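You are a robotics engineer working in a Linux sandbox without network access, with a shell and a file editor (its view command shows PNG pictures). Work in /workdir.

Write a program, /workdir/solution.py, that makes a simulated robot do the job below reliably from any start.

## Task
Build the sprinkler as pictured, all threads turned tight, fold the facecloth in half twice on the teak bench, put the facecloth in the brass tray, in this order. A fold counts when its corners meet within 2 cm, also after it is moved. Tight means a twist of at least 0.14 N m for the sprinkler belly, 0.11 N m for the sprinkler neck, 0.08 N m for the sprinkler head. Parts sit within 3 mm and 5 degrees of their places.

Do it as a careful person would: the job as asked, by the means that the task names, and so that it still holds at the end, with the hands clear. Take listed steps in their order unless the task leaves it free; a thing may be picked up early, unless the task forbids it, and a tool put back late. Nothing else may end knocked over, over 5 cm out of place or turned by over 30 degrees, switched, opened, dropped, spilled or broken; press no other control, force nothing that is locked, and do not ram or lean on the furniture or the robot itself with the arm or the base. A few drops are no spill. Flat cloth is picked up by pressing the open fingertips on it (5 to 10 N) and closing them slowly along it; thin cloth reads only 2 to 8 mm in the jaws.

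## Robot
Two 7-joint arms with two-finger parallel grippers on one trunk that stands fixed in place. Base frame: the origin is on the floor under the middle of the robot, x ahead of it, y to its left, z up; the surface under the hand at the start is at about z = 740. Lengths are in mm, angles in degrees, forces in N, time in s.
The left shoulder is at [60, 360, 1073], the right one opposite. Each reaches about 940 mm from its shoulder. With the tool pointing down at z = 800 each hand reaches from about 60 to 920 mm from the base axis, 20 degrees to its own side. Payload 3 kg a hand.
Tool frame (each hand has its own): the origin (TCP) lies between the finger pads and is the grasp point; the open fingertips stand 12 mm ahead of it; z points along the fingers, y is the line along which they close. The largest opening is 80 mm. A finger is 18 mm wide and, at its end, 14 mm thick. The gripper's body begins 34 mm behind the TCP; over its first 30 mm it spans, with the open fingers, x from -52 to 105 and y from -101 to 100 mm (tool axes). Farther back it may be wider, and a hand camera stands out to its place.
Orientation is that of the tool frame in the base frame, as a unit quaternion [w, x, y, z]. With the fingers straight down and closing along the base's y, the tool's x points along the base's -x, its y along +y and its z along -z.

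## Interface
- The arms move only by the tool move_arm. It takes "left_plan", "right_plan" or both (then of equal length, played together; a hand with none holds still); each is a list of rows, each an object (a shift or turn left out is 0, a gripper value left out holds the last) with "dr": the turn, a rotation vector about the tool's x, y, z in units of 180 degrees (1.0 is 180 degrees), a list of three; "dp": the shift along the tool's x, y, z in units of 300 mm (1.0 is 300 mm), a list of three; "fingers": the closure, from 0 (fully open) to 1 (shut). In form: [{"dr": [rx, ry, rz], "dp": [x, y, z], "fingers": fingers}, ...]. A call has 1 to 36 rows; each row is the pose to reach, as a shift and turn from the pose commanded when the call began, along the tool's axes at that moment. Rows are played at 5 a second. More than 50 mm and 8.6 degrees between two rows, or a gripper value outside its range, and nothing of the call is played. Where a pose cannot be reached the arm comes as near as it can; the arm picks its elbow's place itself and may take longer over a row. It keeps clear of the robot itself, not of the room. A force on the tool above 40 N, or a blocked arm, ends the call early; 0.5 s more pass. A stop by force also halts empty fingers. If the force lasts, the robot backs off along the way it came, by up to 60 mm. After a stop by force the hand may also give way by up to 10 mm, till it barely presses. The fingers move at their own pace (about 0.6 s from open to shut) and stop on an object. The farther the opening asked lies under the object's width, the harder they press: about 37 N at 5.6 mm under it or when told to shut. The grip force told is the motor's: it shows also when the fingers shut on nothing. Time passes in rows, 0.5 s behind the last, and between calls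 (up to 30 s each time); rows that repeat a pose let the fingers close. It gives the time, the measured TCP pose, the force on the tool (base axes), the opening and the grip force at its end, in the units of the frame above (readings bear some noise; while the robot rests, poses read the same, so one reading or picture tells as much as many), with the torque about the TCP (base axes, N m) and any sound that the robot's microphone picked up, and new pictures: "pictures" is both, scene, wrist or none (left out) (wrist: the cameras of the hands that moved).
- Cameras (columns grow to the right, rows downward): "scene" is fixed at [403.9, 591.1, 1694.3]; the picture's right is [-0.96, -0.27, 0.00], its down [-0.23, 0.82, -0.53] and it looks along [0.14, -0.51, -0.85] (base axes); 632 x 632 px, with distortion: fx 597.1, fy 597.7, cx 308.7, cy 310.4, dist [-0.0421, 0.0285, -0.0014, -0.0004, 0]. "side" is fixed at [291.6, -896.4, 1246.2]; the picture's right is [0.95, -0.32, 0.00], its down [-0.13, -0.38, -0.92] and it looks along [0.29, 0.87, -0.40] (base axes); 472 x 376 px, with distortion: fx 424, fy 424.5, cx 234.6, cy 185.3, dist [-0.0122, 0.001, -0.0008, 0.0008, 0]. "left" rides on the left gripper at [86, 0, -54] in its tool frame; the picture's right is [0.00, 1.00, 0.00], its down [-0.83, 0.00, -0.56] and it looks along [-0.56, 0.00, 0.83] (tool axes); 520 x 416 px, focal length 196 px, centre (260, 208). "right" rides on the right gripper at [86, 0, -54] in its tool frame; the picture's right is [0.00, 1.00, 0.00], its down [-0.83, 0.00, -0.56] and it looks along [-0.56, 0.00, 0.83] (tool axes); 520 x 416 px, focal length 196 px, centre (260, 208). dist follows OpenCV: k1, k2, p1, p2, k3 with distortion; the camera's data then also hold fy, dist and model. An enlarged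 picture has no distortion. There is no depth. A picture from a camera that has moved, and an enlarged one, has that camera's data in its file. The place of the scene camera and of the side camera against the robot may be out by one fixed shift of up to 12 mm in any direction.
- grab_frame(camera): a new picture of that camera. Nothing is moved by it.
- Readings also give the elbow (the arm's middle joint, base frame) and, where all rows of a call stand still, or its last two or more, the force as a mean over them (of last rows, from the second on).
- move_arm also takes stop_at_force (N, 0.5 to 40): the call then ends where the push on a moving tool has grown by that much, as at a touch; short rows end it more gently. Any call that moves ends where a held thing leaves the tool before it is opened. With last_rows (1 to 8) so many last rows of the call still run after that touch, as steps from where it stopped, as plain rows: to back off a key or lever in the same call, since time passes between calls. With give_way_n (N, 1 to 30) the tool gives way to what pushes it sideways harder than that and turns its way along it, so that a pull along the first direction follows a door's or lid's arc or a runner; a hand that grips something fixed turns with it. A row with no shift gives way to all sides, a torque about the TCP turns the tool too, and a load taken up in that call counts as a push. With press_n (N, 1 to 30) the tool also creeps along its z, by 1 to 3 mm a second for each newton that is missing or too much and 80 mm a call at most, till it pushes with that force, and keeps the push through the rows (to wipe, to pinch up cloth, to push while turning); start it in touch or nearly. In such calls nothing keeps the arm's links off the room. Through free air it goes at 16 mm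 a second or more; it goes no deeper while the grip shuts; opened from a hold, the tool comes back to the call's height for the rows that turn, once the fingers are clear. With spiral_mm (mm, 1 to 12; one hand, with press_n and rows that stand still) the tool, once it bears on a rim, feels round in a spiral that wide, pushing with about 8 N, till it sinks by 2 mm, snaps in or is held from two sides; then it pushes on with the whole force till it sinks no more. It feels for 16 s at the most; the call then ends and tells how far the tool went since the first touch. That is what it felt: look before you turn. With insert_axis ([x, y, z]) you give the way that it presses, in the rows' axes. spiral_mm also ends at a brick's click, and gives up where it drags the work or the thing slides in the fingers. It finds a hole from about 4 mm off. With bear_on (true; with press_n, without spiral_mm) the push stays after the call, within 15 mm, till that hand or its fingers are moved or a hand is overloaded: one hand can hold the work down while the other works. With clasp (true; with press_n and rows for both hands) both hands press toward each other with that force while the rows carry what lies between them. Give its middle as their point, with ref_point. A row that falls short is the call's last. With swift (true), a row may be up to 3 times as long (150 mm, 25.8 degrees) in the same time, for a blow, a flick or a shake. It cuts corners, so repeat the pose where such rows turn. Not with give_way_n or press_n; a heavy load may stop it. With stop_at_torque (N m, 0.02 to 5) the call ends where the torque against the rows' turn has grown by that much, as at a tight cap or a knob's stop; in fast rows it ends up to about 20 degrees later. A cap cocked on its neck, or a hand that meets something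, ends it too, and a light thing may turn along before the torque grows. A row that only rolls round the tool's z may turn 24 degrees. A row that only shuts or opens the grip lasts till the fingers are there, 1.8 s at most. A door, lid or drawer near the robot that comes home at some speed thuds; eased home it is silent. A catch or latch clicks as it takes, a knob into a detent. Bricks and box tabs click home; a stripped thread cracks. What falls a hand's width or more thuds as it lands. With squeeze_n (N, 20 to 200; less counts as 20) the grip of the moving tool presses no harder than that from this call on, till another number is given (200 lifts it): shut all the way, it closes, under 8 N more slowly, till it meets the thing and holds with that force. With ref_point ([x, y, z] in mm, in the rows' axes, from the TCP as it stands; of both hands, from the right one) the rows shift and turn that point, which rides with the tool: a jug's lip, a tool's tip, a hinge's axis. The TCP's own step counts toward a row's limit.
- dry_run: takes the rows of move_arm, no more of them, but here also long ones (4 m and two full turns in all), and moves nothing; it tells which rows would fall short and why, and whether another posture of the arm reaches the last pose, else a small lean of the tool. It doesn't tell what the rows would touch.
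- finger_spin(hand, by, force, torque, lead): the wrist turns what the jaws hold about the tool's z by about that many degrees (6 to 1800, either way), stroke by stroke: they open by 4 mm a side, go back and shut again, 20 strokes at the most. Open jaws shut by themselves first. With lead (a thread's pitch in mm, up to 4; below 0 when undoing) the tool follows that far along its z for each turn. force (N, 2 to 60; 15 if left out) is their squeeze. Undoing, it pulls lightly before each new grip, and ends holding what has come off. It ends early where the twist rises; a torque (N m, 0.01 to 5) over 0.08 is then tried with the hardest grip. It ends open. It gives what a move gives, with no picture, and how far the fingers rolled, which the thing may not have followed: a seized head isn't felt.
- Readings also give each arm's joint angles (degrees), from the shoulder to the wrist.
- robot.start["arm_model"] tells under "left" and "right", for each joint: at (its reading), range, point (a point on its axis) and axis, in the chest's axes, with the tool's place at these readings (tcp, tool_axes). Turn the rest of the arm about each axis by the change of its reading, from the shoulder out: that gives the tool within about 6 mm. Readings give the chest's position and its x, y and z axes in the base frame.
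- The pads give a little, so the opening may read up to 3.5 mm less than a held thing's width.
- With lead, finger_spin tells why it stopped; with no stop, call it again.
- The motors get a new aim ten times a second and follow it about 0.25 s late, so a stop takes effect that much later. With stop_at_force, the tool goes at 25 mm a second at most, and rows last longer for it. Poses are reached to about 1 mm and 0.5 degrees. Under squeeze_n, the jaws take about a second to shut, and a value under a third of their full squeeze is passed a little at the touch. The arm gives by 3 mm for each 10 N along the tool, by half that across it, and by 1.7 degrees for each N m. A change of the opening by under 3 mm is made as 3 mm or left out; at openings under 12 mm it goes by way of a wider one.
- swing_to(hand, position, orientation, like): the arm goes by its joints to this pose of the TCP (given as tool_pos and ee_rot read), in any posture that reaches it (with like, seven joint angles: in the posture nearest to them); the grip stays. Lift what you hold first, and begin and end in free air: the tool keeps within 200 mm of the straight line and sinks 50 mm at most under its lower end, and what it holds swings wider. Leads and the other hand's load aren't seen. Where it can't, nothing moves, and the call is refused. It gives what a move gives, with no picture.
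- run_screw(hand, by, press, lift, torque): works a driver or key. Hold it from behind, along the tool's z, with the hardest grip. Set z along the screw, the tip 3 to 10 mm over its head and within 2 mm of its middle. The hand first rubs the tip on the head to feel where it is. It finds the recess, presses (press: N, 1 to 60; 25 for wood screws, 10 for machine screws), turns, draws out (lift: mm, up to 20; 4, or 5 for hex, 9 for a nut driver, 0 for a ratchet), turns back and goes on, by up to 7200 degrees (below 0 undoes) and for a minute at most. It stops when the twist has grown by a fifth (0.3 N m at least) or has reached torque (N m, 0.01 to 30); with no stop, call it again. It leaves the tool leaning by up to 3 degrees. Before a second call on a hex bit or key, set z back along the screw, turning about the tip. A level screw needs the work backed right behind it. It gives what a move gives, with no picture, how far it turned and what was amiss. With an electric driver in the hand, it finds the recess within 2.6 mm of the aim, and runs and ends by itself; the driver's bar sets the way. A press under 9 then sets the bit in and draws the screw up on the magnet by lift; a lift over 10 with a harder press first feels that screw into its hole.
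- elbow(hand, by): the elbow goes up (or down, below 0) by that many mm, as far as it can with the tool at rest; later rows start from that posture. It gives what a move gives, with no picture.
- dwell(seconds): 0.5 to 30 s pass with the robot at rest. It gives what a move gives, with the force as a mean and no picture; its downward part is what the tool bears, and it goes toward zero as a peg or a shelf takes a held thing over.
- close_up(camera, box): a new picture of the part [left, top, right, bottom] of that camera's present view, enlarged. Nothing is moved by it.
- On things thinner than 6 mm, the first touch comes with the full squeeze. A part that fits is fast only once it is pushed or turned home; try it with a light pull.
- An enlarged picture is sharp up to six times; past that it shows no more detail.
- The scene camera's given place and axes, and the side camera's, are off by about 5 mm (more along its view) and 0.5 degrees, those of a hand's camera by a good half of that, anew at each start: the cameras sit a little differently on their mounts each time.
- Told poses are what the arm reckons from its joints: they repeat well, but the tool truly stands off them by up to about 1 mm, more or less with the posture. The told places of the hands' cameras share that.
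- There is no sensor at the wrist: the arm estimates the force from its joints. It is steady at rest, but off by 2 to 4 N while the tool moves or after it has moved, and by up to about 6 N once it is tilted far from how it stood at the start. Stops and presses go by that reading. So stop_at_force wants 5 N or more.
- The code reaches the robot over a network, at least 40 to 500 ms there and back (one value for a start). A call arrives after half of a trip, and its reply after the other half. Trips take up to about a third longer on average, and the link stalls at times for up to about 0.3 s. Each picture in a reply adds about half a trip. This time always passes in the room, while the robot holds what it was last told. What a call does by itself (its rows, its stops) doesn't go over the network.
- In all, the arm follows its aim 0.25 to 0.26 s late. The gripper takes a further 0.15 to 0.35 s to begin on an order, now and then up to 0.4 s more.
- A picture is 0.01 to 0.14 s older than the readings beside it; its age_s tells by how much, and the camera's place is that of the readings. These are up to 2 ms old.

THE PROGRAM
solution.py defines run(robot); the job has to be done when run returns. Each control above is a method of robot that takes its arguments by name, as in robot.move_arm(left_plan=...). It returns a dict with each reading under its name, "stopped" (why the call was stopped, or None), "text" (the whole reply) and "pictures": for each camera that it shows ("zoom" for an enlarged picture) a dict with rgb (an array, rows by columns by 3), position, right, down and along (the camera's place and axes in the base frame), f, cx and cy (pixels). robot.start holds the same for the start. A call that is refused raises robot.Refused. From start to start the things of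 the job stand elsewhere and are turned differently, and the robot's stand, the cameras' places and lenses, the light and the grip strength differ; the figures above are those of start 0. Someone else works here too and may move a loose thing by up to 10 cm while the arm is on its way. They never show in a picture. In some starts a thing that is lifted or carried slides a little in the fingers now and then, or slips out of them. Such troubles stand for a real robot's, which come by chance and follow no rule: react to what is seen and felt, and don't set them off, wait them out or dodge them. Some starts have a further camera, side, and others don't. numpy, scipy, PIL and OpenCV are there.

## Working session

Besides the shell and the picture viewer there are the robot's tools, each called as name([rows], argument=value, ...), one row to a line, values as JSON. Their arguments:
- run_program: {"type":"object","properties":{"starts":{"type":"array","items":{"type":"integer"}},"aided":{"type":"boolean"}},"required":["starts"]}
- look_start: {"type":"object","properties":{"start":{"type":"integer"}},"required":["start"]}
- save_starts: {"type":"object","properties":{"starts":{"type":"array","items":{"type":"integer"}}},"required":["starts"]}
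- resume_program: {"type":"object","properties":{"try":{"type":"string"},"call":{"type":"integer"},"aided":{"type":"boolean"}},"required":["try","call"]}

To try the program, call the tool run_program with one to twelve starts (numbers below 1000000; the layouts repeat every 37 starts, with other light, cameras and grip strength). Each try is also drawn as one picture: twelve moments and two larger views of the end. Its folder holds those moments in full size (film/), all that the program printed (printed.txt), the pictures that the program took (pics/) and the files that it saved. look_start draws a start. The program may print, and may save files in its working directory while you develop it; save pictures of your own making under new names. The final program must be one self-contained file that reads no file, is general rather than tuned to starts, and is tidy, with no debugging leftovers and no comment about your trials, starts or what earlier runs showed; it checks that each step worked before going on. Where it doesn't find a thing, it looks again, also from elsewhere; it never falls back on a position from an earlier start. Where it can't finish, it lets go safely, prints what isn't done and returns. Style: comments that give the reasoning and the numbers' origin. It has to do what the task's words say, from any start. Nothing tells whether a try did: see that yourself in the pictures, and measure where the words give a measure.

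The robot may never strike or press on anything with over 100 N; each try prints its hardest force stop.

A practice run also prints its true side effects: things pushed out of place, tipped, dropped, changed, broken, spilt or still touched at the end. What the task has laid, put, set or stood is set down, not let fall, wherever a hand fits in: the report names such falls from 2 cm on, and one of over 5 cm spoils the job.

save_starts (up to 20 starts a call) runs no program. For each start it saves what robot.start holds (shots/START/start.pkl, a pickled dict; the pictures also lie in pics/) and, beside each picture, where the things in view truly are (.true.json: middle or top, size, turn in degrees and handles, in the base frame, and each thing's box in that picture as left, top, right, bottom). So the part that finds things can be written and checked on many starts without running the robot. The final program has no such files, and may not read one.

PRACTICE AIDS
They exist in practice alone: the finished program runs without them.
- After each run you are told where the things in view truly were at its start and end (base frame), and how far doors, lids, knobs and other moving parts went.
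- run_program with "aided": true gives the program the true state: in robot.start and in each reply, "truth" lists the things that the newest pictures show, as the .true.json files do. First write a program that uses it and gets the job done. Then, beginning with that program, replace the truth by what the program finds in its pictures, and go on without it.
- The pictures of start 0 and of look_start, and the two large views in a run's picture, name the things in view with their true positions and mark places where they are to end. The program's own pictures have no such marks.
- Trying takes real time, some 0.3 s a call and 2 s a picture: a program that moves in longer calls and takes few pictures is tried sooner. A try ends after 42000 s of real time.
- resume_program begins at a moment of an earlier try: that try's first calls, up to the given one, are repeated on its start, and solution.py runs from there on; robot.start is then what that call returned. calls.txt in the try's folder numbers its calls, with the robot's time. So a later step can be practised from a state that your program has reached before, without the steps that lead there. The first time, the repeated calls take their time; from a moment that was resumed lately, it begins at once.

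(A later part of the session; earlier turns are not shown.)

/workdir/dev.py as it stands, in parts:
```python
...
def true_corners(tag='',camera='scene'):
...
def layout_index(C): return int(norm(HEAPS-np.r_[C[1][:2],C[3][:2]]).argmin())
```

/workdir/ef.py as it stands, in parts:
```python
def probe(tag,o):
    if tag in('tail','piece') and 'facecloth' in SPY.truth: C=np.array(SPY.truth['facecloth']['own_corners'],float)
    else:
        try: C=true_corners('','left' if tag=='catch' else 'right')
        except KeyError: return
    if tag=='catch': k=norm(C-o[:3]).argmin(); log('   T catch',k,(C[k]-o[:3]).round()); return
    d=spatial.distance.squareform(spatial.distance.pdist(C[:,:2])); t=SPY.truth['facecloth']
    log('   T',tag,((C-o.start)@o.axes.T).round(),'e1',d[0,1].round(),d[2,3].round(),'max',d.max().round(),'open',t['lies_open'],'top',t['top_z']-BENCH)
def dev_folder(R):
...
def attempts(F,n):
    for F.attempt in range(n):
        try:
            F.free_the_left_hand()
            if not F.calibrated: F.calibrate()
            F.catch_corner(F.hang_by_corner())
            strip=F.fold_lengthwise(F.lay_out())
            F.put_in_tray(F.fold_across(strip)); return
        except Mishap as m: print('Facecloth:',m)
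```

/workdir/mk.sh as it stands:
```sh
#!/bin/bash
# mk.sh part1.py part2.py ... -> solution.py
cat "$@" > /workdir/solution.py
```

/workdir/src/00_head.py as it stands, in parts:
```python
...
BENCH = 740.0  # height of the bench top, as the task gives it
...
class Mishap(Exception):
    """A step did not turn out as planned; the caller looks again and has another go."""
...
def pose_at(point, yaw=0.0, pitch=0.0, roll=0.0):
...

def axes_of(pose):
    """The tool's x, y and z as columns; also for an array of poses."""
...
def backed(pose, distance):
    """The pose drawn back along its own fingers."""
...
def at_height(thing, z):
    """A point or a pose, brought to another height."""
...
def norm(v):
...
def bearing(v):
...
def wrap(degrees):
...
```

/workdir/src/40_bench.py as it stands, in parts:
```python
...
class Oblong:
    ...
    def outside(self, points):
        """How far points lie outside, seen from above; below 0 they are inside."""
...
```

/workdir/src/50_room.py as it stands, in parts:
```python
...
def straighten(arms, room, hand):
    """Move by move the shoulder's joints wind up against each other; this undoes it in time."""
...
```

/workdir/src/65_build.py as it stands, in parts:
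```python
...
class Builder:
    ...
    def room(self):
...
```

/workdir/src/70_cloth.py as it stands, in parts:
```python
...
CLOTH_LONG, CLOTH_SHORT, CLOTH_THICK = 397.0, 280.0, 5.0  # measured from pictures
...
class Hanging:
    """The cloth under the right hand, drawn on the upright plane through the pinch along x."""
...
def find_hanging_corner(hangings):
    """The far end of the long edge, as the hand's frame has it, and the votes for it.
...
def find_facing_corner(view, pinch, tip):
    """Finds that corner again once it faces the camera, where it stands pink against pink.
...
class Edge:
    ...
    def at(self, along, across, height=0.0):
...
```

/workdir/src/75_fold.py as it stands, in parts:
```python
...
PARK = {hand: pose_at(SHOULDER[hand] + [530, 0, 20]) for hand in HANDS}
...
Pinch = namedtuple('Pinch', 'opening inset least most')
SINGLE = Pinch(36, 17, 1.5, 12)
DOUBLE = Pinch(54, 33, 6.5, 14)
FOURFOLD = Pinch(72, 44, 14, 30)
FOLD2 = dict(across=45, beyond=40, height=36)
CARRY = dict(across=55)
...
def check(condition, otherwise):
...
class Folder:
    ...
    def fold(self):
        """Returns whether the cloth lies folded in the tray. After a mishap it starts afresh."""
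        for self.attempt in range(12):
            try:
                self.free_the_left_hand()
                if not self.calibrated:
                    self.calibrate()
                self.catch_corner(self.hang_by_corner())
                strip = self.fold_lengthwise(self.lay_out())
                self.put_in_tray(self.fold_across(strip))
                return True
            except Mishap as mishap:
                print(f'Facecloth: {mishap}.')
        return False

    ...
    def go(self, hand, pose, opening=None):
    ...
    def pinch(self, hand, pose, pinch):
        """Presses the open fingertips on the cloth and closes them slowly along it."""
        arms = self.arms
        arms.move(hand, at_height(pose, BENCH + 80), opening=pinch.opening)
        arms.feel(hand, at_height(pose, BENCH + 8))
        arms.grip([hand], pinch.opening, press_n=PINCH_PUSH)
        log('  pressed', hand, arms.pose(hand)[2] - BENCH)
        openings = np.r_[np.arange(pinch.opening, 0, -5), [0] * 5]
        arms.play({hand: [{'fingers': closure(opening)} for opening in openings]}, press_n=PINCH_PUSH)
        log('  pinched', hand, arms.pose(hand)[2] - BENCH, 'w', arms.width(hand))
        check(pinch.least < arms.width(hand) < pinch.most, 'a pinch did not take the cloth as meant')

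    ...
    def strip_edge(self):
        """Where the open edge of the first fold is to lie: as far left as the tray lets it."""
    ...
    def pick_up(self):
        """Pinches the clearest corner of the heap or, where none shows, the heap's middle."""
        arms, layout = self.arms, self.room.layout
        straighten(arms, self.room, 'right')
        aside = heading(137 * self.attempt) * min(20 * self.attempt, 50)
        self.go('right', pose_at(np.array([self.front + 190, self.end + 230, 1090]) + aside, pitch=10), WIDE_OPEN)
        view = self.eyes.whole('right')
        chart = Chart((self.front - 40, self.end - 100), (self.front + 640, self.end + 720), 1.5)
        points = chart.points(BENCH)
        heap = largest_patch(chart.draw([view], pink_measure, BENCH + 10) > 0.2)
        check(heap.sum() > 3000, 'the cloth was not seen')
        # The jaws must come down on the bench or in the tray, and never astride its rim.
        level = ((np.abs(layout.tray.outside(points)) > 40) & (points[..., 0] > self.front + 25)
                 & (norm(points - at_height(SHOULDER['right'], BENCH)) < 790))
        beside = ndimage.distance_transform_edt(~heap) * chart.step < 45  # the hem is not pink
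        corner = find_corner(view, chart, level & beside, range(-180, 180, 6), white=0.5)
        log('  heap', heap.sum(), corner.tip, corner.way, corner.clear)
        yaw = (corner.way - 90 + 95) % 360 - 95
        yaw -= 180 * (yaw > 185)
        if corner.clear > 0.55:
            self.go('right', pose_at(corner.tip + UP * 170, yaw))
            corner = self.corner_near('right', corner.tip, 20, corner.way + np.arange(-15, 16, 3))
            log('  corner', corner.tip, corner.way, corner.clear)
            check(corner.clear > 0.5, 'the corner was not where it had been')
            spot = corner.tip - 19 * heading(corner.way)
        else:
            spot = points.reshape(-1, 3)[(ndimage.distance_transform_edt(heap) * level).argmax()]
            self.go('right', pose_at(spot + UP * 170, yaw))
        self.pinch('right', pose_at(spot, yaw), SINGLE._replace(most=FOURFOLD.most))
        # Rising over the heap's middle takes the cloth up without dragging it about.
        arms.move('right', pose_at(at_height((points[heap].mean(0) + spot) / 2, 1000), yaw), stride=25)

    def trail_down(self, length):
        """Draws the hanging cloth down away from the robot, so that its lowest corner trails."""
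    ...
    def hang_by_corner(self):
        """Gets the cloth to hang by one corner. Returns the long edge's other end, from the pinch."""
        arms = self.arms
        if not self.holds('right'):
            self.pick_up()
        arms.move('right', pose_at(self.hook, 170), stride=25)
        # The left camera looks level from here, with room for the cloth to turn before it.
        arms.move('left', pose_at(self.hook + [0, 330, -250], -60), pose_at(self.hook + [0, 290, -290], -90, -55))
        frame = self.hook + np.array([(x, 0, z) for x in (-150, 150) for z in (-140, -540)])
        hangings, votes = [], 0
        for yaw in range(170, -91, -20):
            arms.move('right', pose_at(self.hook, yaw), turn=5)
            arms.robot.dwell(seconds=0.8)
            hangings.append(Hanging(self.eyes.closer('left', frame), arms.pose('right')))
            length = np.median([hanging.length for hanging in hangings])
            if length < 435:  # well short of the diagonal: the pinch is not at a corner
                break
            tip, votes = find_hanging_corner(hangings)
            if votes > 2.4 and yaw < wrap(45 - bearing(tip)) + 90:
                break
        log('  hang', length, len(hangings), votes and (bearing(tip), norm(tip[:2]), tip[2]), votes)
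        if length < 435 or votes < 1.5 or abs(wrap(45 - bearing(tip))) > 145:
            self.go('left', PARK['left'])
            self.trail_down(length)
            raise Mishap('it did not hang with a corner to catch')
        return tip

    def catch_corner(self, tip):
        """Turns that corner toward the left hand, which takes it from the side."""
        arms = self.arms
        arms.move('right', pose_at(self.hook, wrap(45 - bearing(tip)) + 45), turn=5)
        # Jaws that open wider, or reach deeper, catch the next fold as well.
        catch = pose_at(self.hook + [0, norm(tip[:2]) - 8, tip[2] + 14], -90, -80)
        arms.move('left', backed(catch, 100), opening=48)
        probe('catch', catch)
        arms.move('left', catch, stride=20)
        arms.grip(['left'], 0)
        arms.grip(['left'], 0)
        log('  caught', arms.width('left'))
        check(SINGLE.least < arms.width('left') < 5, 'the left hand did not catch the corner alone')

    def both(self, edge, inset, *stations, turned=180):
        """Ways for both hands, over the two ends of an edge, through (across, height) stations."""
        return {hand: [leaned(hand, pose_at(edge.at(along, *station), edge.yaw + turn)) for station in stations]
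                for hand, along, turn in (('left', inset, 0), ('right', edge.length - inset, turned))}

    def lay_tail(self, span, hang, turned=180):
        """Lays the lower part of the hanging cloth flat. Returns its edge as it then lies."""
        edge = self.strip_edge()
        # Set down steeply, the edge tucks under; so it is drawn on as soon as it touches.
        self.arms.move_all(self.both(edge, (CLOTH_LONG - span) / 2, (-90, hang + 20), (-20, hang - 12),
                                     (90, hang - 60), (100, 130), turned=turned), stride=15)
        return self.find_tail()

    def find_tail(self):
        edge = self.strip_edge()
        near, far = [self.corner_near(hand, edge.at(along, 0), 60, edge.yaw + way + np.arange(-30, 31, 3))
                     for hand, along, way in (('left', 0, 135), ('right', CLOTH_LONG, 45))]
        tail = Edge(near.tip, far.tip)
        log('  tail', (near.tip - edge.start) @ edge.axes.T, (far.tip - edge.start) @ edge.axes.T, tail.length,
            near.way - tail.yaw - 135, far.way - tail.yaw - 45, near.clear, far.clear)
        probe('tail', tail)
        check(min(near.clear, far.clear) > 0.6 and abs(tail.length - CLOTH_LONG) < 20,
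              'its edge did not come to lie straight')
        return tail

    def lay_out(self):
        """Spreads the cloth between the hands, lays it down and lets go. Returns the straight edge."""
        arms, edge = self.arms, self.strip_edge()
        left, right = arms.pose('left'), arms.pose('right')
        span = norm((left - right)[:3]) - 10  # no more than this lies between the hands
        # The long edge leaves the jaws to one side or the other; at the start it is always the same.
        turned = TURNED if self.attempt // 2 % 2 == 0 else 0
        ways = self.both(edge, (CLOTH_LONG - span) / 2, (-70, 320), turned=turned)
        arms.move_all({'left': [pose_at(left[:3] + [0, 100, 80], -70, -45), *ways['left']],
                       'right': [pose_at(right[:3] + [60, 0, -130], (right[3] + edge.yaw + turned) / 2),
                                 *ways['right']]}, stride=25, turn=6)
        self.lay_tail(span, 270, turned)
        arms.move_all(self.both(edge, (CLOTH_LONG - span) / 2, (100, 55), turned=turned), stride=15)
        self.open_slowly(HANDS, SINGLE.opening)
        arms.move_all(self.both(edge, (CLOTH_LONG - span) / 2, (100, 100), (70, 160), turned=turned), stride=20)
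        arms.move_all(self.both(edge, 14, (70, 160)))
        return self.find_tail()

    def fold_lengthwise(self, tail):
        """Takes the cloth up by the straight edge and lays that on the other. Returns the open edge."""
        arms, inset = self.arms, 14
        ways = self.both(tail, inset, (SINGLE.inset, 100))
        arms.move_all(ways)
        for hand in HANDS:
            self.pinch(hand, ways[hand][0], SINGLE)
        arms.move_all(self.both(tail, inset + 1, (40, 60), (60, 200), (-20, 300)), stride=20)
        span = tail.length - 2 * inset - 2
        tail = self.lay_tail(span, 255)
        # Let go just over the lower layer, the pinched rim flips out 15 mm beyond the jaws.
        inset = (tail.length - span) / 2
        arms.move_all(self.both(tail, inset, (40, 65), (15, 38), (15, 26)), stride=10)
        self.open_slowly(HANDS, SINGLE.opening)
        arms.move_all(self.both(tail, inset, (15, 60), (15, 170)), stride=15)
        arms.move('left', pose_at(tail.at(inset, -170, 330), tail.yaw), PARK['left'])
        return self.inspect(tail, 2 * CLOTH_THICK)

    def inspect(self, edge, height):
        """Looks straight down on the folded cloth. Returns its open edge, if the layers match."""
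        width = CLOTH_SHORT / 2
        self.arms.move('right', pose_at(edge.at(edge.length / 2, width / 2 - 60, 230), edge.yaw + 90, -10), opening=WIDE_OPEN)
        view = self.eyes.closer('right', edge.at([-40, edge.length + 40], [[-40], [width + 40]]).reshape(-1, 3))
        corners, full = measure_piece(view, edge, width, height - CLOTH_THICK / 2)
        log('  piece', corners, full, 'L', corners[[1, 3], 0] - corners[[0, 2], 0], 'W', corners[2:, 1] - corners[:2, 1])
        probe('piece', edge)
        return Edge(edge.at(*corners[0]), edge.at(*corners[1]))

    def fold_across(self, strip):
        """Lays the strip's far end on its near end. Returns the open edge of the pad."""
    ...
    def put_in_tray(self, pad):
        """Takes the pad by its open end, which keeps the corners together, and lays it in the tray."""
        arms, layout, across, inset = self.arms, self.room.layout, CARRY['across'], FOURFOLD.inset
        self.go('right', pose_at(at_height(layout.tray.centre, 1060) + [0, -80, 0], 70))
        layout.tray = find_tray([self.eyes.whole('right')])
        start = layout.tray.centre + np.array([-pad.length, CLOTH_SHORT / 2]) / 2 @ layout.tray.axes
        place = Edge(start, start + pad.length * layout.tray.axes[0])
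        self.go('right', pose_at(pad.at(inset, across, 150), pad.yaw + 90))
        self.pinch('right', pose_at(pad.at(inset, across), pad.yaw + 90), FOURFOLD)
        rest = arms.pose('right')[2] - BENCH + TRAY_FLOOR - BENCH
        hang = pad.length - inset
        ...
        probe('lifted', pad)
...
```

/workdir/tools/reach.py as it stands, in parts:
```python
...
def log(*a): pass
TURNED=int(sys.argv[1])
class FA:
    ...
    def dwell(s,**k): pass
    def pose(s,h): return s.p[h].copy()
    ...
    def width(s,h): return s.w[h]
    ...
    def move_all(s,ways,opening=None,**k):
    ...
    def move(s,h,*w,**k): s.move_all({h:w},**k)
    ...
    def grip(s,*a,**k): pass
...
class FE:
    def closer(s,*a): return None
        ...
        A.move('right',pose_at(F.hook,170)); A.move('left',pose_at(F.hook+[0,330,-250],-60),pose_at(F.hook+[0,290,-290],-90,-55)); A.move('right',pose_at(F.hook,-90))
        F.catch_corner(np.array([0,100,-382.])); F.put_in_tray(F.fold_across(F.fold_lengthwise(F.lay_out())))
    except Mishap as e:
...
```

```bash
cd /workdir && python3 - <<'E'
s=open('src/75_fold.py').read()
def sub(a,b,new):
    global s
    i=s.index(a); j=s.index(b,i); s=s[:i]+new+s[j:]
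s=s.replace("SINGLE = Pinch(36, 17, 1.5, 12)","SINGLE = Pinch(34, 25, 1.5, 12)")
s=s.replace("FOLD2 = dict(","FOLD1 = dict(beyond=23, height=26)\nFOLD2 = dict(")
s=s.replace("                self.catch_corner(self.hang_by_corner())\n                strip = self.fold_lengthwise(self.lay_out())","                strip = self.fold_lengthwise(self.lay_out(self.catch_corner(self.hang_by_corner())))")
s=s.replace("""        arms = self.arms
        arms.move(hand, at_height(pose, BENCH + 80)""","""        arms = self.arms
        # The tray is light: a finger that hooks its rim would drag it away.
        tips = pose[:3] + np.linspace(-1, 1, 9)[:, None] * (pinch.opening / 2 + 14) * axes_of(pose)[:, 1]
        check(np.abs(self.room.layout.tray.outside(tips)).min() > 16, "it lies too near the tray's rim")
        arms.move(hand, at_height(pose, BENCH + 80)""")
s=s.replace("[0] * 5]","[0] * 3]")
s=s.replace("corner.tip - 19 * heading","corner.tip - (SINGLE.inset + 3) * heading")
s=s.replace("(np.abs(layout.tray.outside(points)) > 40)","(np.abs(layout.tray.outside(points)) > 30)")
sub("        hangings, votes = [], 0","    def both(",'''        hangings, votes = [], 0
        for yaw in range(170, -91, -20):
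            arms.move('right', pose_at(self.hook, yaw), turn=5)
            arms.robot.dwell(seconds=0.8)
            hangings.append(Hanging(self.eyes.closer('left', frame), arms.pose('right')))
            length = np.median([hanging.length for hanging in hangings])
            if length < 400:  # far short of the diagonal: the pinch is not at a corner
                break
            tip, votes = find_hanging_corner(hangings)
            if votes > 2.2 and yaw < wrap(45 - bearing(tip)) + 45 + 50:
                break
        log('  hang', length, len(hangings), votes and (bearing(tip), norm(tip[:2]), tip[2]), votes)
        if length < 440 or votes < 1.5 or abs(wrap(45 - bearing(tip))) > 145:
            self.go('left', PARK['left'])
            self.trail_down(length)
            raise Mishap('it did not hang with a corner to catch')
        return tip

    def catch_corner(self, tip):
        """Turns that corner to the left hand, which takes it from the side.

        Returns how the right hand has to stand to the long edge for the cloth to unroll.
        """
        arms, yaw = self.arms, wrap(45 - bearing(tip)) + 45
        facing = self.hook + [0, norm(tip[:2]), tip[2]]
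        for _ in range(3):
            arms.move('right', pose_at(self.hook, yaw), turn=5)
            arms.move('left', backed(pose_at(facing, -90, -80), 100), opening=48)
            arms.robot.dwell(seconds=2)
            view = self.eyes.closer('left', facing + np.array([(-80, 0, -50), (80, 0, 50)]))
            corner, flap = find_facing_corner(view, self.hook, tip)
            log('  facing', corner - self.hook, flap)
            probe('facing', corner)
            askew = bearing(corner - self.hook) - 90
            if abs(askew) < 18:
                break
            yaw = np.clip(yaw - askew, -100, 190)
        # Jaws that open wider, or reach deeper, catch the next fold as well.
        catch = pose_at(corner + [0, -8, 14], -90, -80)
        arms.move('left', backed(catch, 50), catch, stride=20)
        arms.grip(['left'], 0)
        arms.grip(['left'], 0)
        log('  caught', arms.width('left'))
        check(SINGLE.least < arms.width('left') < 4, 'the left hand did not catch the corner alone')
        return 0 if flap < 0 and yaw < 90 else 180

''')
sub("    def lay_tail(","    def find_tail(",'''    def lay_tail(self, span, hang, turned=180):
        """Lays the lower part of the hanging cloth flat. Returns its edge as it then lies."""
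        edge = self.strip_edge()
        # Set down steeply, the edge tucks under; so it is drawn on as soon as it touches.
        self.arms.move_all(self.both(edge, (CLOTH_LONG - span) / 2, (-20, hang + 25), (45, hang - 8),
                                     (120, hang - 45), (130, 130), turned=turned), stride=15)
        return self.find_tail()

''')
s=s.replace("def lay_out(self):","def lay_out(self, turned):")
sub("        # The long edge leaves the jaws","        ways = self.both(edge, (CLOTH","")
s=s.replace("(-70, 320), turned","(-10, 325), turned").replace("(100, 55), turned","(130, 55), turned").replace("(100, 100), (70, 160), turned","(125, 100), (90, 160), turned").replace("edge, 14, (70, 160)","edge, 14, (90, 160)")
s=s.replace("(40, 60), (60, 200), (-20, 300)","(45, 60), (70, 200), (10, 295)").replace("self.lay_tail(span, 255)","self.lay_tail(span, 248)")
s=s.replace("""        arms.move_all(self.both(tail, inset, (40, 65), (15, 38), (15, 26)), stride=10)""","""        so, h = FOLD1['beyond'], FOLD1['height']
        arms.move_all(self.both(tail, inset, (so + 25, 65), (so, h + 12), (so, h)), stride=10)""").replace("(15, 60), (15, 170))","(so, 60), (so, 170))")
s=s.replace("pose_at(edge.at(edge.length / 2, width / 2 - 60, 230), edge.yaw + 90, -10)","pose_at(edge.at(edge.length / 2, width / 2, 200), edge.yaw + 90, 15)")
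open('src/75_fold.py','w').write(s)
s=open('ef.py').read()
s=s.replace("if tag in('tail','piece') and","if tag in('tail','piece','facing') and").replace("if tag=='catch': k=","if tag=='facing': k=")
s=s.replace("""            F.catch_corner(F.hang_by_corner())
            strip=F.fold_lengthwise(F.lay_out())""","            strip=F.fold_lengthwise(F.lay_out(F.catch_corner(F.hang_by_corner())))")
open('ef.py','w').write(s)
s=open('tools/reach.py').read()
s=s.replace("F.catch_corner(np.array([0,100,-382.])); F.put_in_tray(F.fold_across(F.fold_lengthwise(F.lay_out())))","find_facing_corner=lambda v,p,t:(p+t,1); F.catch_corner(np.array([0,100,-382.])); F.put_in_tray(F.fold_across(F.fold_lengthwise(F.lay_out(TURNED))))")
open('tools/reach.py','w').write(s)
E
python3 tools/reach.py 180 2>&1 | cut -c1-200 | sed "s/'//g" | grep -v "{}"; echo; python3 tools/reach.py 0 2>&1 | cut -c1-200 | sed "s/'//g" | grep -v "{}"
```

```text
3 {arms: (35, lay_out, 430, -207, 1065, 777, -334, 1065)}
4 {arms: (4, lay_out, 386, -244, 1065, 733, -370, 1065)}
6 {arms: (44, lay_out, 386, -195, 1065, 733, -322, 1065)}
9 {arms: (34, lay_tail, 462, -222, 1002, 809, -349, 1002)}
11 {arms: (46, lay_out, 386, -176, 1065, 733, -302, 1065)}
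12 {arms: (17, lay_out, 386, -228, 1065, 733, -354, 1065)}
22 {arms: (36, lay_tail, 462, -228, 1002, 809, -354, 1002)}
24 {arms: (16, lay_tail, 462, -256, 1002, 809, -383, 1002)}
25 {arms: (11, lay_out, 386, -230, 1065, 733, -356, 1065)}
28 {arms: (8, lay_tail, 462, -271, 1002, 809, -397, 1002)}
34 {arms: (48, lay_out, 386, -182, 1065, 733, -309, 1065)}

3 {arms: (37, lay_out, 430, -207, 1065, 777, -334, 1065)}
4 {arms: (17, lay_out, 386, -244, 1065, 733, -370, 1065)}
9 {arms: (18, lay_tail, 462, -222, 1002, 809, -349, 1002)}
12 {arms: (33, lay_out, 386, -228, 1065, 733, -354, 1065)}
15 {FAIL right: (-639, put_in_tray, 590, 360, 1093, 528, 23, 954)}
22 {arms: (20, lay_tail, 462, -228, 1002, 809, -354, 1002)}
24 {arms: (0, lay_tail, 462, -256, 1002, 809, -383, 1002)}
25 {arms: (42, lay_out, 386, -230, 1065, 733, -356, 1065)}
28 {arms: (-7, lay_tail, 462, -271, 1002, 809, -397, 1002)}
```

```bash
cd /workdir && python3 - <<'E'
s=open('src/75_fold.py').read()
s=s.replace("(-10, 325), turned","(-20, 305), turned")
s=s.replace("""        self.go('right', pose_at(at_height(layout.tray.centre, 1060)""","""        straighten(arms, self.room, 'right')
        self.go('right', pose_at(at_height(layout.tray.centre, 1060)""")
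open('src/75_fold.py','w').write(s)
E
cat > e10.py <<'E'
STARTS=[28,5,10,11,23,35,25,3,24,34,4,16]
@guarded
def run(R):
    global DOUBLE,FOURFOLD
    i=STARTS.index(layout_index(true_corners()))
    FOLD2['across']=(35,52,70)[i%3]; DOUBLE=Pinch(*[(54,40),(66,46)][i//3%2],3,16); FOLD2['beyond']=DOUBLE.inset+5
    CARRY['across']=(45,70)[i//6]; FOURFOLD=Pinch(*[(70,48),(80,53)][i%2],3,30)
    log('V',FOLD2,DOUBLE,CARRY,FOURFOLD)
    attempts(dev_folder(R),3)
E
./mk.sh src/*.py dev.py ef.py e10.py && python3 -c "import solution"
```

```text
(no output)
```

run_program(starts=[28,5,10,11,23,35,25,3,24,34,4,16], aided=true)

```text
start 28: the program ran to its end; ended at 160 s after 85 calls; force stops 0; side effects: face towel is still touched; picture: runs/033_start28/film.png
truly, at the start (base frame, mm): sprinkler foot middle [608.0, 149.0, 769.0], turned -88.0 degrees; sieve thimble middle [441.0, 326.0, 752.0], turned 93.0 degrees; petal collar middle [500.0, 202.0, 755.0], turned 129.0 degrees; sprinkler belly middle [706.0, 241.0, 776.0], turned -84.0 degrees; sprinkler neck middle [602.0, 255.0, 761.0], turned 78.0 degrees; sprinkler head middle [527.0, 62.0, 753.0], turned 100.0 degrees; facecloth middle [663.0, -466.0, 762.0], its own corners [[642.0, -361.0, 770.0], [731.0, -375.0, 743.0], [721.0, -416.0, 749.0], [546.0, -491.0, 748.0]], 26% lying open; teak bench top [783.0, 78.0, 740.0], turned -90.0 degrees; towel tray top [603.0, -103.0, 744.0], turned -104.0 degrees; sprinkler board middle [586.0, 211.0, 745.0], turned -88.0 degrees; brass tray middle [603.0, -103.0, 749.0], turned -104.0 degrees; sprinkler leaflet middle [904.0, 132.0, 873.0], turned -94.0 degrees
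truly, at the end (base frame, mm): sprinkler foot middle [608.0, 149.0, 769.0], turned -88.0 degrees; sieve thimble middle [441.0, 326.0, 752.0], turned 93.0 degrees; petal collar middle [500.0, 202.0, 755.0], turned 129.0 degrees; sprinkler belly middle [706.0, 241.0, 776.0], turned -84.0 degrees; sprinkler neck middle [602.0, 255.0, 761.0], turned 78.0 degrees; sprinkler head middle [527.0, 62.0, 753.0], turned 100.0 degrees; facecloth middle [574.0, -419.0, 1096.0], its own corners [[557.0, -385.0, 1101.0], [575.0, -405.0, 1305.0], [610.0, -413.0, 957.0], [594.0, -447.0, 864.0]], 13% lying open; teak bench top [783.0, 78.0, 740.0], turned -90.0 degrees; towel tray top [603.0, -103.0, 744.0], turned -104.0 degrees; brass tray middle [603.0, -103.0, 749.0], turned -104.0 degrees
Facecloth: a pinch did not take the cloth as meant
Facecloth: the left hand did not catch the corner alone
Facecloth: the left hand did not catch the corner alone

start 5: the program ran to its end; ended at 117 s after 67 calls; force stops 0; side effects: face towel is still touched; picture: runs/033_start5/film.png
truly, at the start (base frame, mm): sprinkler foot middle [505.0, 362.0, 769.0], turned -36.0 degrees; sieve thimble middle [390.0, 397.0, 762.0], turned -58.0 degrees; petal collar middle [365.0, 320.0, 755.0], turned 34.0 degrees; sprinkler belly middle [569.0, 269.0, 776.0], turned 14.0 degrees; sprinkler neck middle [384.0, 253.0, 761.0], turned 13.0 degrees; sprinkler head middle [302.0, 299.0, 763.0], turned -170.0 degrees; facecloth middle [597.0, -373.0, 760.0], its own corners [[558.0, -281.0, 775.0], [651.0, -269.0, 743.0], [641.0, -330.0, 765.0], [481.0, -411.0, 747.0]], 30% lying open; teak bench top [633.0, 178.0, 740.0], turned -90.0 degrees; towel tray top [452.0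, 57.0, 744.0], turned -87.0 degrees; sprinkler leaflet middle [764.0, 133.0, 873.0], turned -81.0 degrees; sprinkler board middle [438.0, 307.0, 745.0], turned -90.0 degrees; brass tray middle [452.0, 57.0, 749.0], turned -87.0 degrees
truly, at the end (base frame, mm): sprinkler foot middle [505.0, 362.0, 769.0], turned -36.0 degrees; sieve thimble middle [390.0, 397.0, 762.0], turned -58.0 degrees; petal collar middle [365.0, 320.0, 755.0], turned 34.0 degrees; sprinkler belly middle [569.0, 269.0, 776.0], turned 14.0 degrees; sprinkler neck middle [384.0, 253.0, 761.0], turned 13.0 degrees; sprinkler head middle [302.0, 299.0, 763.0], turned -170.0 degrees; facecloth middle [446.0, -309.0, 1107.0], its own corners [[449.0, -375.0, 1123.0], [437.0, -314.0, 1307.0], [450.0, -259.0, 973.0], [457.0, -322.0, 874.0]], 14% lying open; teak bench top [633.0, 178.0, 740.0], turned -90.0 degrees; towel tray top [452.0, 57.0, 744.0], turned -87.0 degrees; brass tray middle [452.0, 57.0, 749.0], turned -87.0 degrees
Facecloth: a pinch did not take the cloth as meant
Facecloth: a pinch did not take the cloth as meant
Facecloth: the left hand did not catch the corner alone

start 10: the program ran to its end; ended at 165 s after 83 calls; force stops 0; side effects: face towel is still touched; picture: runs/033_start10/film.png
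truly, at the start (base frame, mm): sprinkler foot middle [508.0, 195.0, 769.0], turned -90.0 degrees; sieve thimble middle [374.0, 358.0, 762.0], turned 14.0 degrees; petal collar middle [423.0, 178.0, 755.0], turned 12.0 degrees; sprinkler belly middle [605.0, 258.0, 776.0], turned 52.0 degrees; sprinkler neck middle [510.0, 294.0, 761.0], turned -36.0 degrees; sprinkler head middle [374.0, 280.0, 763.0], turned -147.0 degrees; facecloth middle [660.0, -343.0, 761.0], its own corners [[595.0, -261.0, 769.0], [679.0, -233.0, 743.0], [692.0, -277.0, 746.0], [563.0, -405.0, 745.0]], 27% lying open; teak bench top [683.0, 128.0, 740.0], turned -90.0 degrees; towel tray top [525.0, -38.0, 744.0], turned -89.0 degrees; sprinkler board middle [488.0, 257.0, 745.0], turned -90.0 degrees; brass tray middle [525.0, -38.0, 749.0], turned -89.0 degrees; sprinkler leaflet middle [797.0, 40.0, 873.0], turned -95.0 degrees
truly, at the end (base frame, mm): sprinkler foot middle [508.0, 195.0, 769.0], turned -90.0 degrees; sieve thimble middle [374.0, 358.0, 762.0], turned 14.0 degrees; petal collar middle [423.0, 178.0, 755.0], turned 12.0 degrees; sprinkler belly middle [605.0, 258.0, 776.0], turned 52.0 degrees; sprinkler neck middle [510.0, 294.0, 761.0], turned -36.0 degrees; sprinkler head middle [374.0, 280.0, 763.0], turned -147.0 degrees; facecloth middle [527.0, -372.0, 749.0], its own corners [[738.0, -388.0, 745.0], [671.0, -436.0, 753.0], [335.0, -321.0, 765.0], [378.0, -256.0, 742.0]], 46% lying open; teak bench top [683.0, 128.0, 740.0], turned -90.0 degrees; towel tray top [525.0, -38.0, 744.0], turned -89.0 degrees; brass tray middle [525.0, -38.0, 749.0], turned -89.0 degrees; sprinkler board middle [488.0, 257.0, 745.0], turned -90.0 degrees
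Facecloth: a pinch did not take the cloth as meant
Facecloth: a pinch did not take the cloth as meant
Facecloth: a pinch did not take the cloth as meant

start 11: the program ran to its end; ended at 227 s after 112 calls; force stops 0; side effects: face towel is still touched; picture: runs/033_start11/film.png
truly, at the start (base frame, mm): sprinkler foot middle [416.0, 247.0, 769.0], turned 89.0 degrees; sieve thimble middle [275.0, 377.0, 749.0], turned 77.0 degrees; petal collar middle [345.0, 300.0, 755.0], turned 78.0 degrees; sprinkler belly middle [560.0, 372.0, 776.0], turned 62.0 degrees; sprinkler neck middle [486.0, 349.0, 761.0], turned 49.0 degrees; sprinkler head middle [248.0, 256.0, 753.0], turned -29.0 degrees; facecloth middle [504.0, -325.0, 761.0], its own corners [[499.0, -218.0, 770.0], [587.0, -252.0, 743.0], [562.0, -296.0, 749.0], [380.0, -331.0, 747.0]], 26% lying open; teak bench top [633.0, 178.0, 740.0], turned -90.0 degrees; towel tray top [452.0, -3.0, 744.0], turned -86.0 degrees; sprinkler board middle [438.0, 307.0, 745.0], turned -90.0 degrees; sprinkler leaflet middle [791.0, 184.0, 873.0], turned -91.0 degrees; brass tray middle [452.0, -3.0, 749.0], turned -86.0 degrees
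truly, at the end (base frame, mm): sprinkler foot middle [416.0, 247.0, 769.0], turned 89.0 degrees; sieve thimble middle [275.0, 377.0, 749.0], turned 77.0 degrees; petal collar middle [345.0, 300.0, 755.0], turned 78.0 degrees; sprinkler belly middle [560.0, 372.0, 776.0], turned 62.0 degrees; sprinkler neck middle [486.0, 349.0, 761.0], turned 49.0 degrees; sprinkler head middle [248.0, 256.0, 753.0], turned -29.0 degrees; facecloth middle [515.0, -327.0, 751.0], its own corners [[651.0, -267.0, 741.0], [624.0, -236.0, 769.0], [411.0, -255.0, 746.0], [402.0, -347.0, 743.0]], 42% lying open; teak bench top [633.0, 178.0, 740.0], turned -90.0 degrees; towel tray top [452.0, -3.0, 744.0], turned -86.0 degrees; brass tray middle [452.0, -3.0, 749.0], turned -86.0 degrees; sprinkler leaflet middle [791.0, 184.0, 873.0], turned -91.0 degrees; sprinkler board middle [438.0, 307.0, 745.0], turned -90.0 degrees; hand wheel middle [808.0, -62.0, 457.0], turned -90.0 degrees
Facecloth: a pinch did not take the cloth as meant
Facecloth: it did not hang with a corner to catch
Facecloth: a pinch did not take the cloth as meant

start 23: the program ran to its end; ended at 136 s after 77 calls; force stops 0; side effects: none; picture: runs/033_start23/film.png
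truly, at the start (base frame, mm): sprinkler foot middle [429.0, 280.0, 769.0], turned 86.0 degrees; sieve thimble middle [283.0, 267.0, 749.0], turned -78.0 degrees; petal collar middle [375.0, 349.0, 755.0], turned -92.0 degrees; sprinkler belly middle [530.0, 311.0, 776.0], turned -92.0 degrees; sprinkler neck middle [407.0, 398.0, 761.0], turned -53.0 degrees; sprinkler head middle [310.0, 507.0, 753.0], turned -9.0 degrees; facecloth middle [564.0, -273.0, 761.0], its own corners [[520.0, -177.0, 775.0], [616.0, -169.0, 743.0], [592.0, -229.0, 766.0], [452.0, -315.0, 747.0]], 29% lying open; teak bench top [633.0, 228.0, 740.0], turned -90.0 degrees; towel tray top [411.0, 95.0, 744.0], turned -89.0 degrees; sprinkler board middle [445.0, 356.0, 745.0], turned -89.0 degrees; brass tray middle [411.0, 95.0, 749.0], turned -89.0 degrees; sprinkler leaflet middle [757.0, 225.0, 873.0], turned -90.0 degrees
truly, at the end (base frame, mm): sprinkler foot middle [429.0, 280.0, 769.0], turned 86.0 degrees; sieve thimble middle [283.0, 267.0, 749.0], turned -78.0 degrees; petal collar middle [375.0, 349.0, 755.0], turned -92.0 degrees; sprinkler belly middle [530.0, 311.0, 776.0], turned -92.0 degrees; sprinkler neck middle [407.0, 398.0, 761.0], turned -53.0 degrees; sprinkler head middle [310.0, 507.0, 753.0], turned -9.0 degrees; facecloth middle [420.0, -242.0, 766.0], its own corners [[342.0, -135.0, 743.0], [346.0, -258.0, 773.0], [392.0, -248.0, 746.0], [431.0, -206.0, 743.0]], 21% lying open; teak bench top [633.0, 228.0, 740.0], turned -90.0 degrees; towel tray top [411.0, 95.0, 744.0], turned -89.0 degrees; brass tray middle [411.0, 95.0, 749.0], turned -89.0 degrees; sprinkler leaflet middle [757.0, 225.0, 873.0], turned -90.0 degrees; sprinkler board middle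 [445.0, 356.0, 745.0], turned -89.0 degrees
Facecloth: a pinch did not take the cloth as meant
Facecloth: stopped in row 17 (right hand): the held thing left the tool; the commanded pose is now the measured one
Facecloth: stopped in row 1 (right hand): the held thing left the tool; the commanded pose is now the measured one

start 35: the program ran to its end; ended at 76 s after 39 calls; force stops 0; side effects: face towel is still touched; picture: runs/033_start35/film.png
truly, at the start (base frame, mm): sprinkler foot middle [517.0, 328.0, 769.0], turned 78.0 degrees; sieve thimble middle [376.0, 404.0, 749.0], turned -92.0 degrees; petal collar middle [401.0, 474.0, 751.0], turned 124.0 degrees; sprinkler belly middle [641.0, 440.0, 776.0], turned 64.0 degrees; sprinkler neck middle [656.0, 350.0, 761.0], turned 32.0 degrees; sprinkler head middle [542.0, 511.0, 753.0], turned -156.0 degrees; facecloth middle [706.0, -310.0, 762.0], its own corners [[689.0, -210.0, 770.0], [774.0, -217.0, 743.0], [768.0, -267.0, 745.0], [584.0, -333.0, 749.0]], 27% lying open; teak bench top [733.0, 228.0, 740.0], turned -90.0 degrees; towel tray top [529.0, 85.0, 744.0], turned -83.0 degrees; sprinkler board middle [538.0, 357.0, 745.0], turned -90.0 degrees; brass tray middle [529.0, 85.0, 749.0], turned -83.0 degrees; sprinkler leaflet middle [846.0, 201.0, 873.0], turned -85.0 degrees
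truly, at the end (base frame, mm): sprinkler foot middle [517.0, 328.0, 769.0], turned 78.0 degrees; petal collar middle [401.0, 474.0, 751.0], turned 124.0 degrees; sprinkler belly middle [641.0, 440.0, 776.0], turned 64.0 degrees; sprinkler neck middle [656.0, 350.0, 761.0], turned 32.0 degrees; sprinkler head middle [542.0, 511.0, 753.0], turned -156.0 degrees; facecloth middle [704.0, -305.0, 760.0], its own corners [[676.0, -203.0, 773.0], [753.0, -187.0, 750.0], [768.0, -267.0, 744.0], [584.0, -333.0, 749.0]], 28% lying open; teak bench top [733.0, 228.0, 740.0], turned -90.0 degrees; towel tray top [529.0, 85.0, 744.0], turned -83.0 degrees; sprinkler board middle [538.0, 357.0, 745.0], turned -90.0 degrees; brass tray middle [529.0, 85.0, 749.0], turned -83.0 degrees; sprinkler leaflet middle [846.0, 201.0, 873.0], turned -85.0 degrees
Facecloth: a pinch did not take the cloth as meant
Facecloth: a pinch did not take the cloth as meant
Facecloth: a pinch did not take the cloth as meant

start 25: the program ran to its end; ended at 292 s after 186 calls; force stops 0; side effects: face towel is still touched; picture: runs/033_start25/film.png
truly, at the start (base frame, mm): sprinkler foot middle [484.0, 198.0, 769.0], turned -126.0 degrees; sieve thimble middle [329.0, 326.0, 762.0], turned -64.0 degrees; petal collar middle [319.0, 159.0, 755.0], turned 60.0 degrees; sprinkler belly middle [508.0, 325.0, 786.0], turned -86.0 degrees; sprinkler neck middle [432.0, 328.0, 761.0], turned -98.0 degrees; sprinkler head middle [343.0, 236.0, 763.0], turned -142.0 degrees; facecloth middle [603.0, -352.0, 760.0], its own corners [[580.0, -253.0, 772.0], [670.0, -261.0, 743.0], [661.0, -296.0, 749.0], [484.0, -370.0, 751.0]], 28% lying open; teak bench top [633.0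, 128.0, 740.0], turned -90.0 degrees; towel tray top [448.0, -40.0, 744.0], turned -74.0 degrees; sprinkler leaflet middle [780.0, 196.0, 873.0], turned -76.0 degrees; sprinkler board middle [412.0, 263.0, 745.0], turned -86.0 degrees; brass tray middle [448.0, -40.0, 749.0], turned -74.0 degrees
truly, at the end (base frame, mm): sprinkler foot middle [484.0, 198.0, 769.0], turned -126.0 degrees; sieve thimble middle [329.0, 326.0, 762.0], turned -64.0 degrees; petal collar middle [319.0, 159.0, 755.0], turned 60.0 degrees; sprinkler belly middle [508.0, 325.0, 786.0], turned -86.0 degrees; sprinkler neck middle [432.0, 328.0, 761.0], turned -98.0 degrees; sprinkler head middle [343.0, 236.0, 763.0], turned -142.0 degrees; facecloth middle [528.0, -347.0, 756.0], its own corners [[426.0, -368.0, 749.0], [387.0, -362.0, 743.0], [640.0, -290.0, 743.0], [607.0, -371.0, 779.0]], 30% lying open; teak bench top [633.0, 128.0, 740.0], turned -90.0 degrees; towel tray top [448.0, -40.0, 744.0], turned -74.0 degrees; brass tray middle [448.0, -40.0, 749.0], turned -74.0 degrees; sprinkler leaflet middle [780.0, 196.0, 873.0], turned -76.0 degrees; sprinkler board middle [412.0, 263.0, 745.0], turned -86.0 degrees
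Facecloth: a pinch did not take the cloth as meant
Facecloth: the left hand did not catch the corner alone
Facecloth: it did not hang with a corner to catch

start 3: the program ran to its end; ended at 236 s after 107 calls; force stops 0; side effects: none; picture: runs/033_start3/film.png
truly, at the start (base frame, mm): sprinkler foot middle [574.0, 222.0, 769.0], turned 83.0 degrees; sieve thimble middle [436.0, 353.0, 762.0], turned -24.0 degrees; petal collar middle [395.0, 175.0, 751.0], turned -55.0 degrees; sprinkler belly middle [660.0, 301.0, 776.0], turned -102.0 degrees; sprinkler neck middle [514.0, 320.0, 761.0], turned -154.0 degrees; sprinkler head middle [405.0, 266.0, 763.0], turned -143.0 degrees; facecloth middle [720.0, -393.0, 761.0], its own corners [[650.0, -307.0, 765.0], [737.0, -280.0, 743.0], [749.0, -327.0, 748.0], [624.0, -464.0, 745.0]], 27% lying open; teak bench top [733.0, 128.0, 740.0], turned -90.0 degrees; towel tray top [544.0, -35.0, 744.0], turned -72.0 degrees; sprinkler board middle [550.0, 270.0, 745.0], turned -89.0 degrees; brass tray middle [544.0, -35.0, 749.0], turned -72.0 degrees; sprinkler leaflet middle [862.0, 198.0, 873.0], turned -86.0 degrees
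truly, at the end (base frame, mm): sprinkler foot middle [574.0, 222.0, 769.0], turned 83.0 degrees; sieve thimble middle [436.0, 353.0, 762.0], turned -24.0 degrees; petal collar middle [395.0, 175.0, 751.0], turned -55.0 degrees; sprinkler belly middle [660.0, 301.0, 776.0], turned -102.0 degrees; sprinkler neck middle [514.0, 320.0, 761.0], turned -154.0 degrees; sprinkler head middle [405.0, 266.0, 763.0], turned -143.0 degrees; facecloth middle [564.0, -37.0, 759.0], its own corners [[476.0, 13.0, 757.0], [447.0, -61.0, 749.0], [478.0, -21.0, 766.0], [476.0, -54.0, 747.0]], 26% lying open; teak bench top [733.0, 128.0, 740.0], turned -90.0 degrees; towel tray top [544.0, -35.0, 744.0], turned -72.0 degrees; brass tray middle [544.0, -35.0, 749.0], turned -72.0 degrees; sprinkler board middle [550.0, 270.0, 745.0], turned -89.0 degrees; sprinkler leaflet middle [862.0, 198.0, 873.0], turned -86.0 degrees

start 24: the program ran to its end; ended at 237 s after 119 calls; force stops 0; side effects: face towel is still touched; picture: runs/033_start24/film.png
truly, at the start (base frame, mm): sprinkler foot middle [603.0, 161.0, 769.0], turned -86.0 degrees; sieve thimble middle [473.0, 315.0, 762.0], turned 81.0 degrees; petal collar middle [520.0, 194.0, 755.0], turned -91.0 degrees; sprinkler belly middle [699.0, 233.0, 776.0], turned 47.0 degrees; sprinkler neck middle [575.0, 251.0, 761.0], turned 111.0 degrees; sprinkler head middle [452.0, 208.0, 763.0], turned 163.0 degrees; facecloth middle [718.0, -418.0, 760.0], its own corners [[652.0, -339.0, 772.0], [733.0, -302.0, 743.0], [764.0, -351.0, 743.0], [622.0, -501.0, 749.0]], 29% lying open; teak bench top [783.0, 78.0, 740.0], turned -90.0 degrees; towel tray top [585.0, -97.0, 744.0], turned -110.0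 degrees; sprinkler board middle [579.0, 222.0, 745.0], turned -86.0 degrees; sprinkler leaflet middle [929.0, 87.0, 873.0], turned -89.0 degrees; brass tray middle [585.0, -97.0, 749.0], turned -110.0 degrees
truly, at the end (base frame, mm): sprinkler foot middle [603.0, 161.0, 769.0], turned -86.0 degrees; sieve thimble middle [473.0, 315.0, 762.0], turned 81.0 degrees; petal collar middle [520.0, 194.0, 755.0], turned -91.0 degrees; sprinkler belly middle [699.0, 233.0, 776.0], turned 47.0 degrees; sprinkler neck middle [575.0, 251.0, 761.0], turned 111.0 degrees; sprinkler head middle [452.0, 208.0, 763.0], turned 163.0 degrees; facecloth middle [703.0, -417.0, 756.0], its own corners [[679.0, -453.0, 758.0], [744.0, -426.0, 792.0], [728.0, -429.0, 742.0], [561.0, -358.0, 752.0]], 33% lying open; teak bench top [783.0, 78.0, 740.0], turned -90.0 degrees; towel tray top [585.0, -97.0, 744.0], turned -110.0 degrees; brass tray middle [585.0, -97.0, 749.0], turned -110.0 degrees; sprinkler board middle [579.0, 222.0, 745.0], turned -86.0 degrees
Facecloth: a pinch did not take the cloth as meant
Facecloth: it did not hang with a corner to catch
Facecloth: it did not hang with a corner to catch

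start 34: the program ran to its end; ended at 145 s after 59 calls; force stops 0; side effects: face towel is still touched; picture: runs/033_start34/film.png
truly, at the start (base frame, mm): sprinkler foot middle [470.0, 163.0, 769.0], turned -2.0 degrees; sieve thimble middle [416.0, 244.0, 762.0], turned -71.0 degrees; petal collar middle [442.0, 318.0, 754.0], turned 23.0 degrees; sprinkler belly middle [590.0, 237.0, 776.0], turned 0.0 degrees; sprinkler neck middle [493.0, 244.0, 761.0], turned -150.0 degrees; sprinkler head middle [575.0, 334.0, 752.0], turned -1.0 degrees; facecloth middle [683.0, -428.0, 761.0], its own corners [[614.0, -324.0, 756.0], [735.0, -326.0, 743.0], [727.0, -366.0, 748.0], [571.0, -472.0, 752.0]], 27% lying open; teak bench top [683.0, 78.0, 740.0], turned -90.0 degrees; towel tray top [500.0, -78.0, 744.0], turned -110.0 degrees; sprinkler leaflet middle [797.0, 102.0, 873.0], turned -90.0 degrees; sprinkler board middle [496.0, 206.0, 745.0], turned -89.0 degrees; brass tray middle [500.0, -78.0, 749.0], turned -110.0 degrees
truly, at the end (base frame, mm): sprinkler foot middle [470.0, 163.0, 769.0], turned -2.0 degrees; sieve thimble middle [416.0, 244.0, 762.0], turned -71.0 degrees; petal collar middle [442.0, 318.0, 754.0], turned 23.0 degrees; sprinkler belly middle [590.0, 237.0, 776.0], turned 0.0 degrees; sprinkler neck middle [493.0, 244.0, 761.0], turned -150.0 degrees; sprinkler head middle [575.0, 334.0, 752.0], turned -1.0 degrees; facecloth middle [568.0, -381.0, 756.0], its own corners [[662.0, -493.0, 743.0], [670.0, -457.0, 775.0], [497.0, -481.0, 745.0], [452.0, -364.0, 743.0]], 31% lying open; teak bench top [683.0, 78.0, 740.0], turned -90.0 degrees; towel tray top [500.0, -78.0, 744.0], turned -110.0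 degrees; sprinkler board middle [496.0, 206.0, 745.0], turned -89.0 degrees; brass tray middle [500.0, -78.0, 749.0], turned -110.0 degrees; sprinkler leaflet middle [797.0, 102.0, 873.0], turned -90.0 degrees
Facecloth: it did not hang with a corner to catch
Facecloth: it did not hang with a corner to catch
Facecloth: a pinch did not take the cloth as meant

start 4: the program ran to its end; ended at 291 s after 157 calls; force stops 0; side effects: face towel is still touched; picture: runs/033_start4/film.png
truly, at the start (base frame, mm): sprinkler foot middle [492.0, 117.0, 769.0], turned -73.0 degrees; sieve thimble middle [352.0, 147.0, 752.0], turned -178.0 degrees; petal collar middle [316.0, 86.0, 745.0], turned -83.0 degrees; sprinkler belly middle [499.0, 199.0, 776.0], turned -107.0 degrees; sprinkler neck middle [566.0, 136.0, 761.0], turned 146.0 degrees; sprinkler head middle [383.0, 317.0, 755.0], turned 179.0 degrees; facecloth middle [583.0, -523.0, 760.0], its own corners [[561.0, -424.0, 773.0], [649.0, -425.0, 743.0], [645.0, -484.0, 747.0], [464.0, -555.0, 746.0]], 29% lying open; teak bench top [683.0, 28.0, 740.0], turned -90.0 degrees; towel tray top [462.0, -83.0, 744.0], turned -91.0 degrees; sprinkler board middle [509.0, 153.0, 745.0], turned -89.0 degrees; brass tray middle [462.0, -83.0, 749.0], turned -91.0 degrees; sprinkler leaflet middle [817.0, 83.0, 873.0], turned -84.0 degrees
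truly, at the end (base frame, mm): sprinkler foot middle [492.0, 117.0, 769.0], turned -73.0 degrees; sieve thimble middle [352.0, 147.0, 752.0], turned -178.0 degrees; petal collar middle [316.0, 86.0, 745.0], turned -83.0 degrees; sprinkler belly middle [499.0, 199.0, 776.0], turned -107.0 degrees; sprinkler neck middle [566.0, 136.0, 761.0], turned 146.0 degrees; sprinkler head middle [383.0, 317.0, 755.0], turned 179.0 degrees; facecloth middle [466.0, -474.0, 1079.0], its own corners [[541.0, -466.0, 940.0], [489.0, -513.0, 852.0], [452.0, -408.0, 1106.0], [465.0, -450.0, 1303.0]], 13% lying open; teak bench top [683.0, 28.0, 740.0], turned -90.0 degrees; towel tray top [462.0, -83.0, 744.0], turned -91.0 degrees; brass tray middle [462.0, -83.0, 749.0], turned -91.0 degrees
Facecloth: a pinch did not take the cloth as meant
Facecloth: the left hand did not catch the corner alone
Facecloth: the left hand did not catch the corner alone

start 16: the program ran to its end; ended at 172 s after 86 calls; force stops 0; side effects: none; picture: runs/033_start16/film.png
truly, at the start (base frame, mm): sprinkler foot middle [445.0, 194.0, 769.0], turned -90.0 degrees; sieve thimble middle [354.0, 310.0, 762.0], turned -123.0 degrees; petal collar middle [349.0, 164.0, 755.0], turned -148.0 degrees; sprinkler belly middle [471.0, 320.0, 776.0], turned 66.0 degrees; sprinkler neck middle [515.0, 213.0, 765.0], turned -154.0 degrees; sprinkler head middle [278.0, 408.0, 753.0], turned 52.0 degrees; facecloth middle [566.0, -425.0, 760.0], its own corners [[510.0, -325.0, 763.0], [603.0, -316.0, 743.0], [597.0, -358.0, 751.0], [468.0, -459.0, 743.0]], 28% lying open; teak bench top [633.0, 128.0, 740.0], turned -90.0 degrees; towel tray top [457.0, -3.0, 744.0],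 turned -95.0 degrees; sprinkler leaflet middle [772.0, 159.0, 873.0], turned -100.0 degrees; brass tray middle [457.0, -3.0, 749.0], turned -95.0 degrees; sprinkler board middle [424.0, 256.0, 745.0], turned -90.0 degrees
truly, at the end (base frame, mm): sprinkler foot middle [445.0, 194.0, 769.0], turned -90.0 degrees; sieve thimble middle [354.0, 310.0, 762.0], turned -123.0 degrees; petal collar middle [349.0, 164.0, 755.0], turned -148.0 degrees; sprinkler belly middle [471.0, 320.0, 776.0], turned 66.0 degrees; sprinkler neck middle [515.0, 213.0, 765.0], turned -154.0 degrees; sprinkler head middle [278.0, 408.0, 753.0], turned 52.0 degrees; facecloth middle [540.0, -323.0, 746.0], its own corners [[752.0, -316.0, 745.0], [727.0, -348.0, 750.0], [361.0, -235.0, 748.0], [412.0, -149.0, 743.0]], 62% lying open; teak bench top [633.0, 128.0, 740.0], turned -90.0 degrees; towel tray top [457.0, -3.0, 744.0], turned -95.0 degrees; sprinkler leaflet middle [772.0, 159.0, 873.0], turned -100.0 degrees; sprinkler board middle [424.0, 256.0, 745.0], turned -90.0 degrees
Facecloth: a pinch did not take the cloth as meant
Facecloth: a pinch did not take the cloth as meant
Facecloth: there was no clear way
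```

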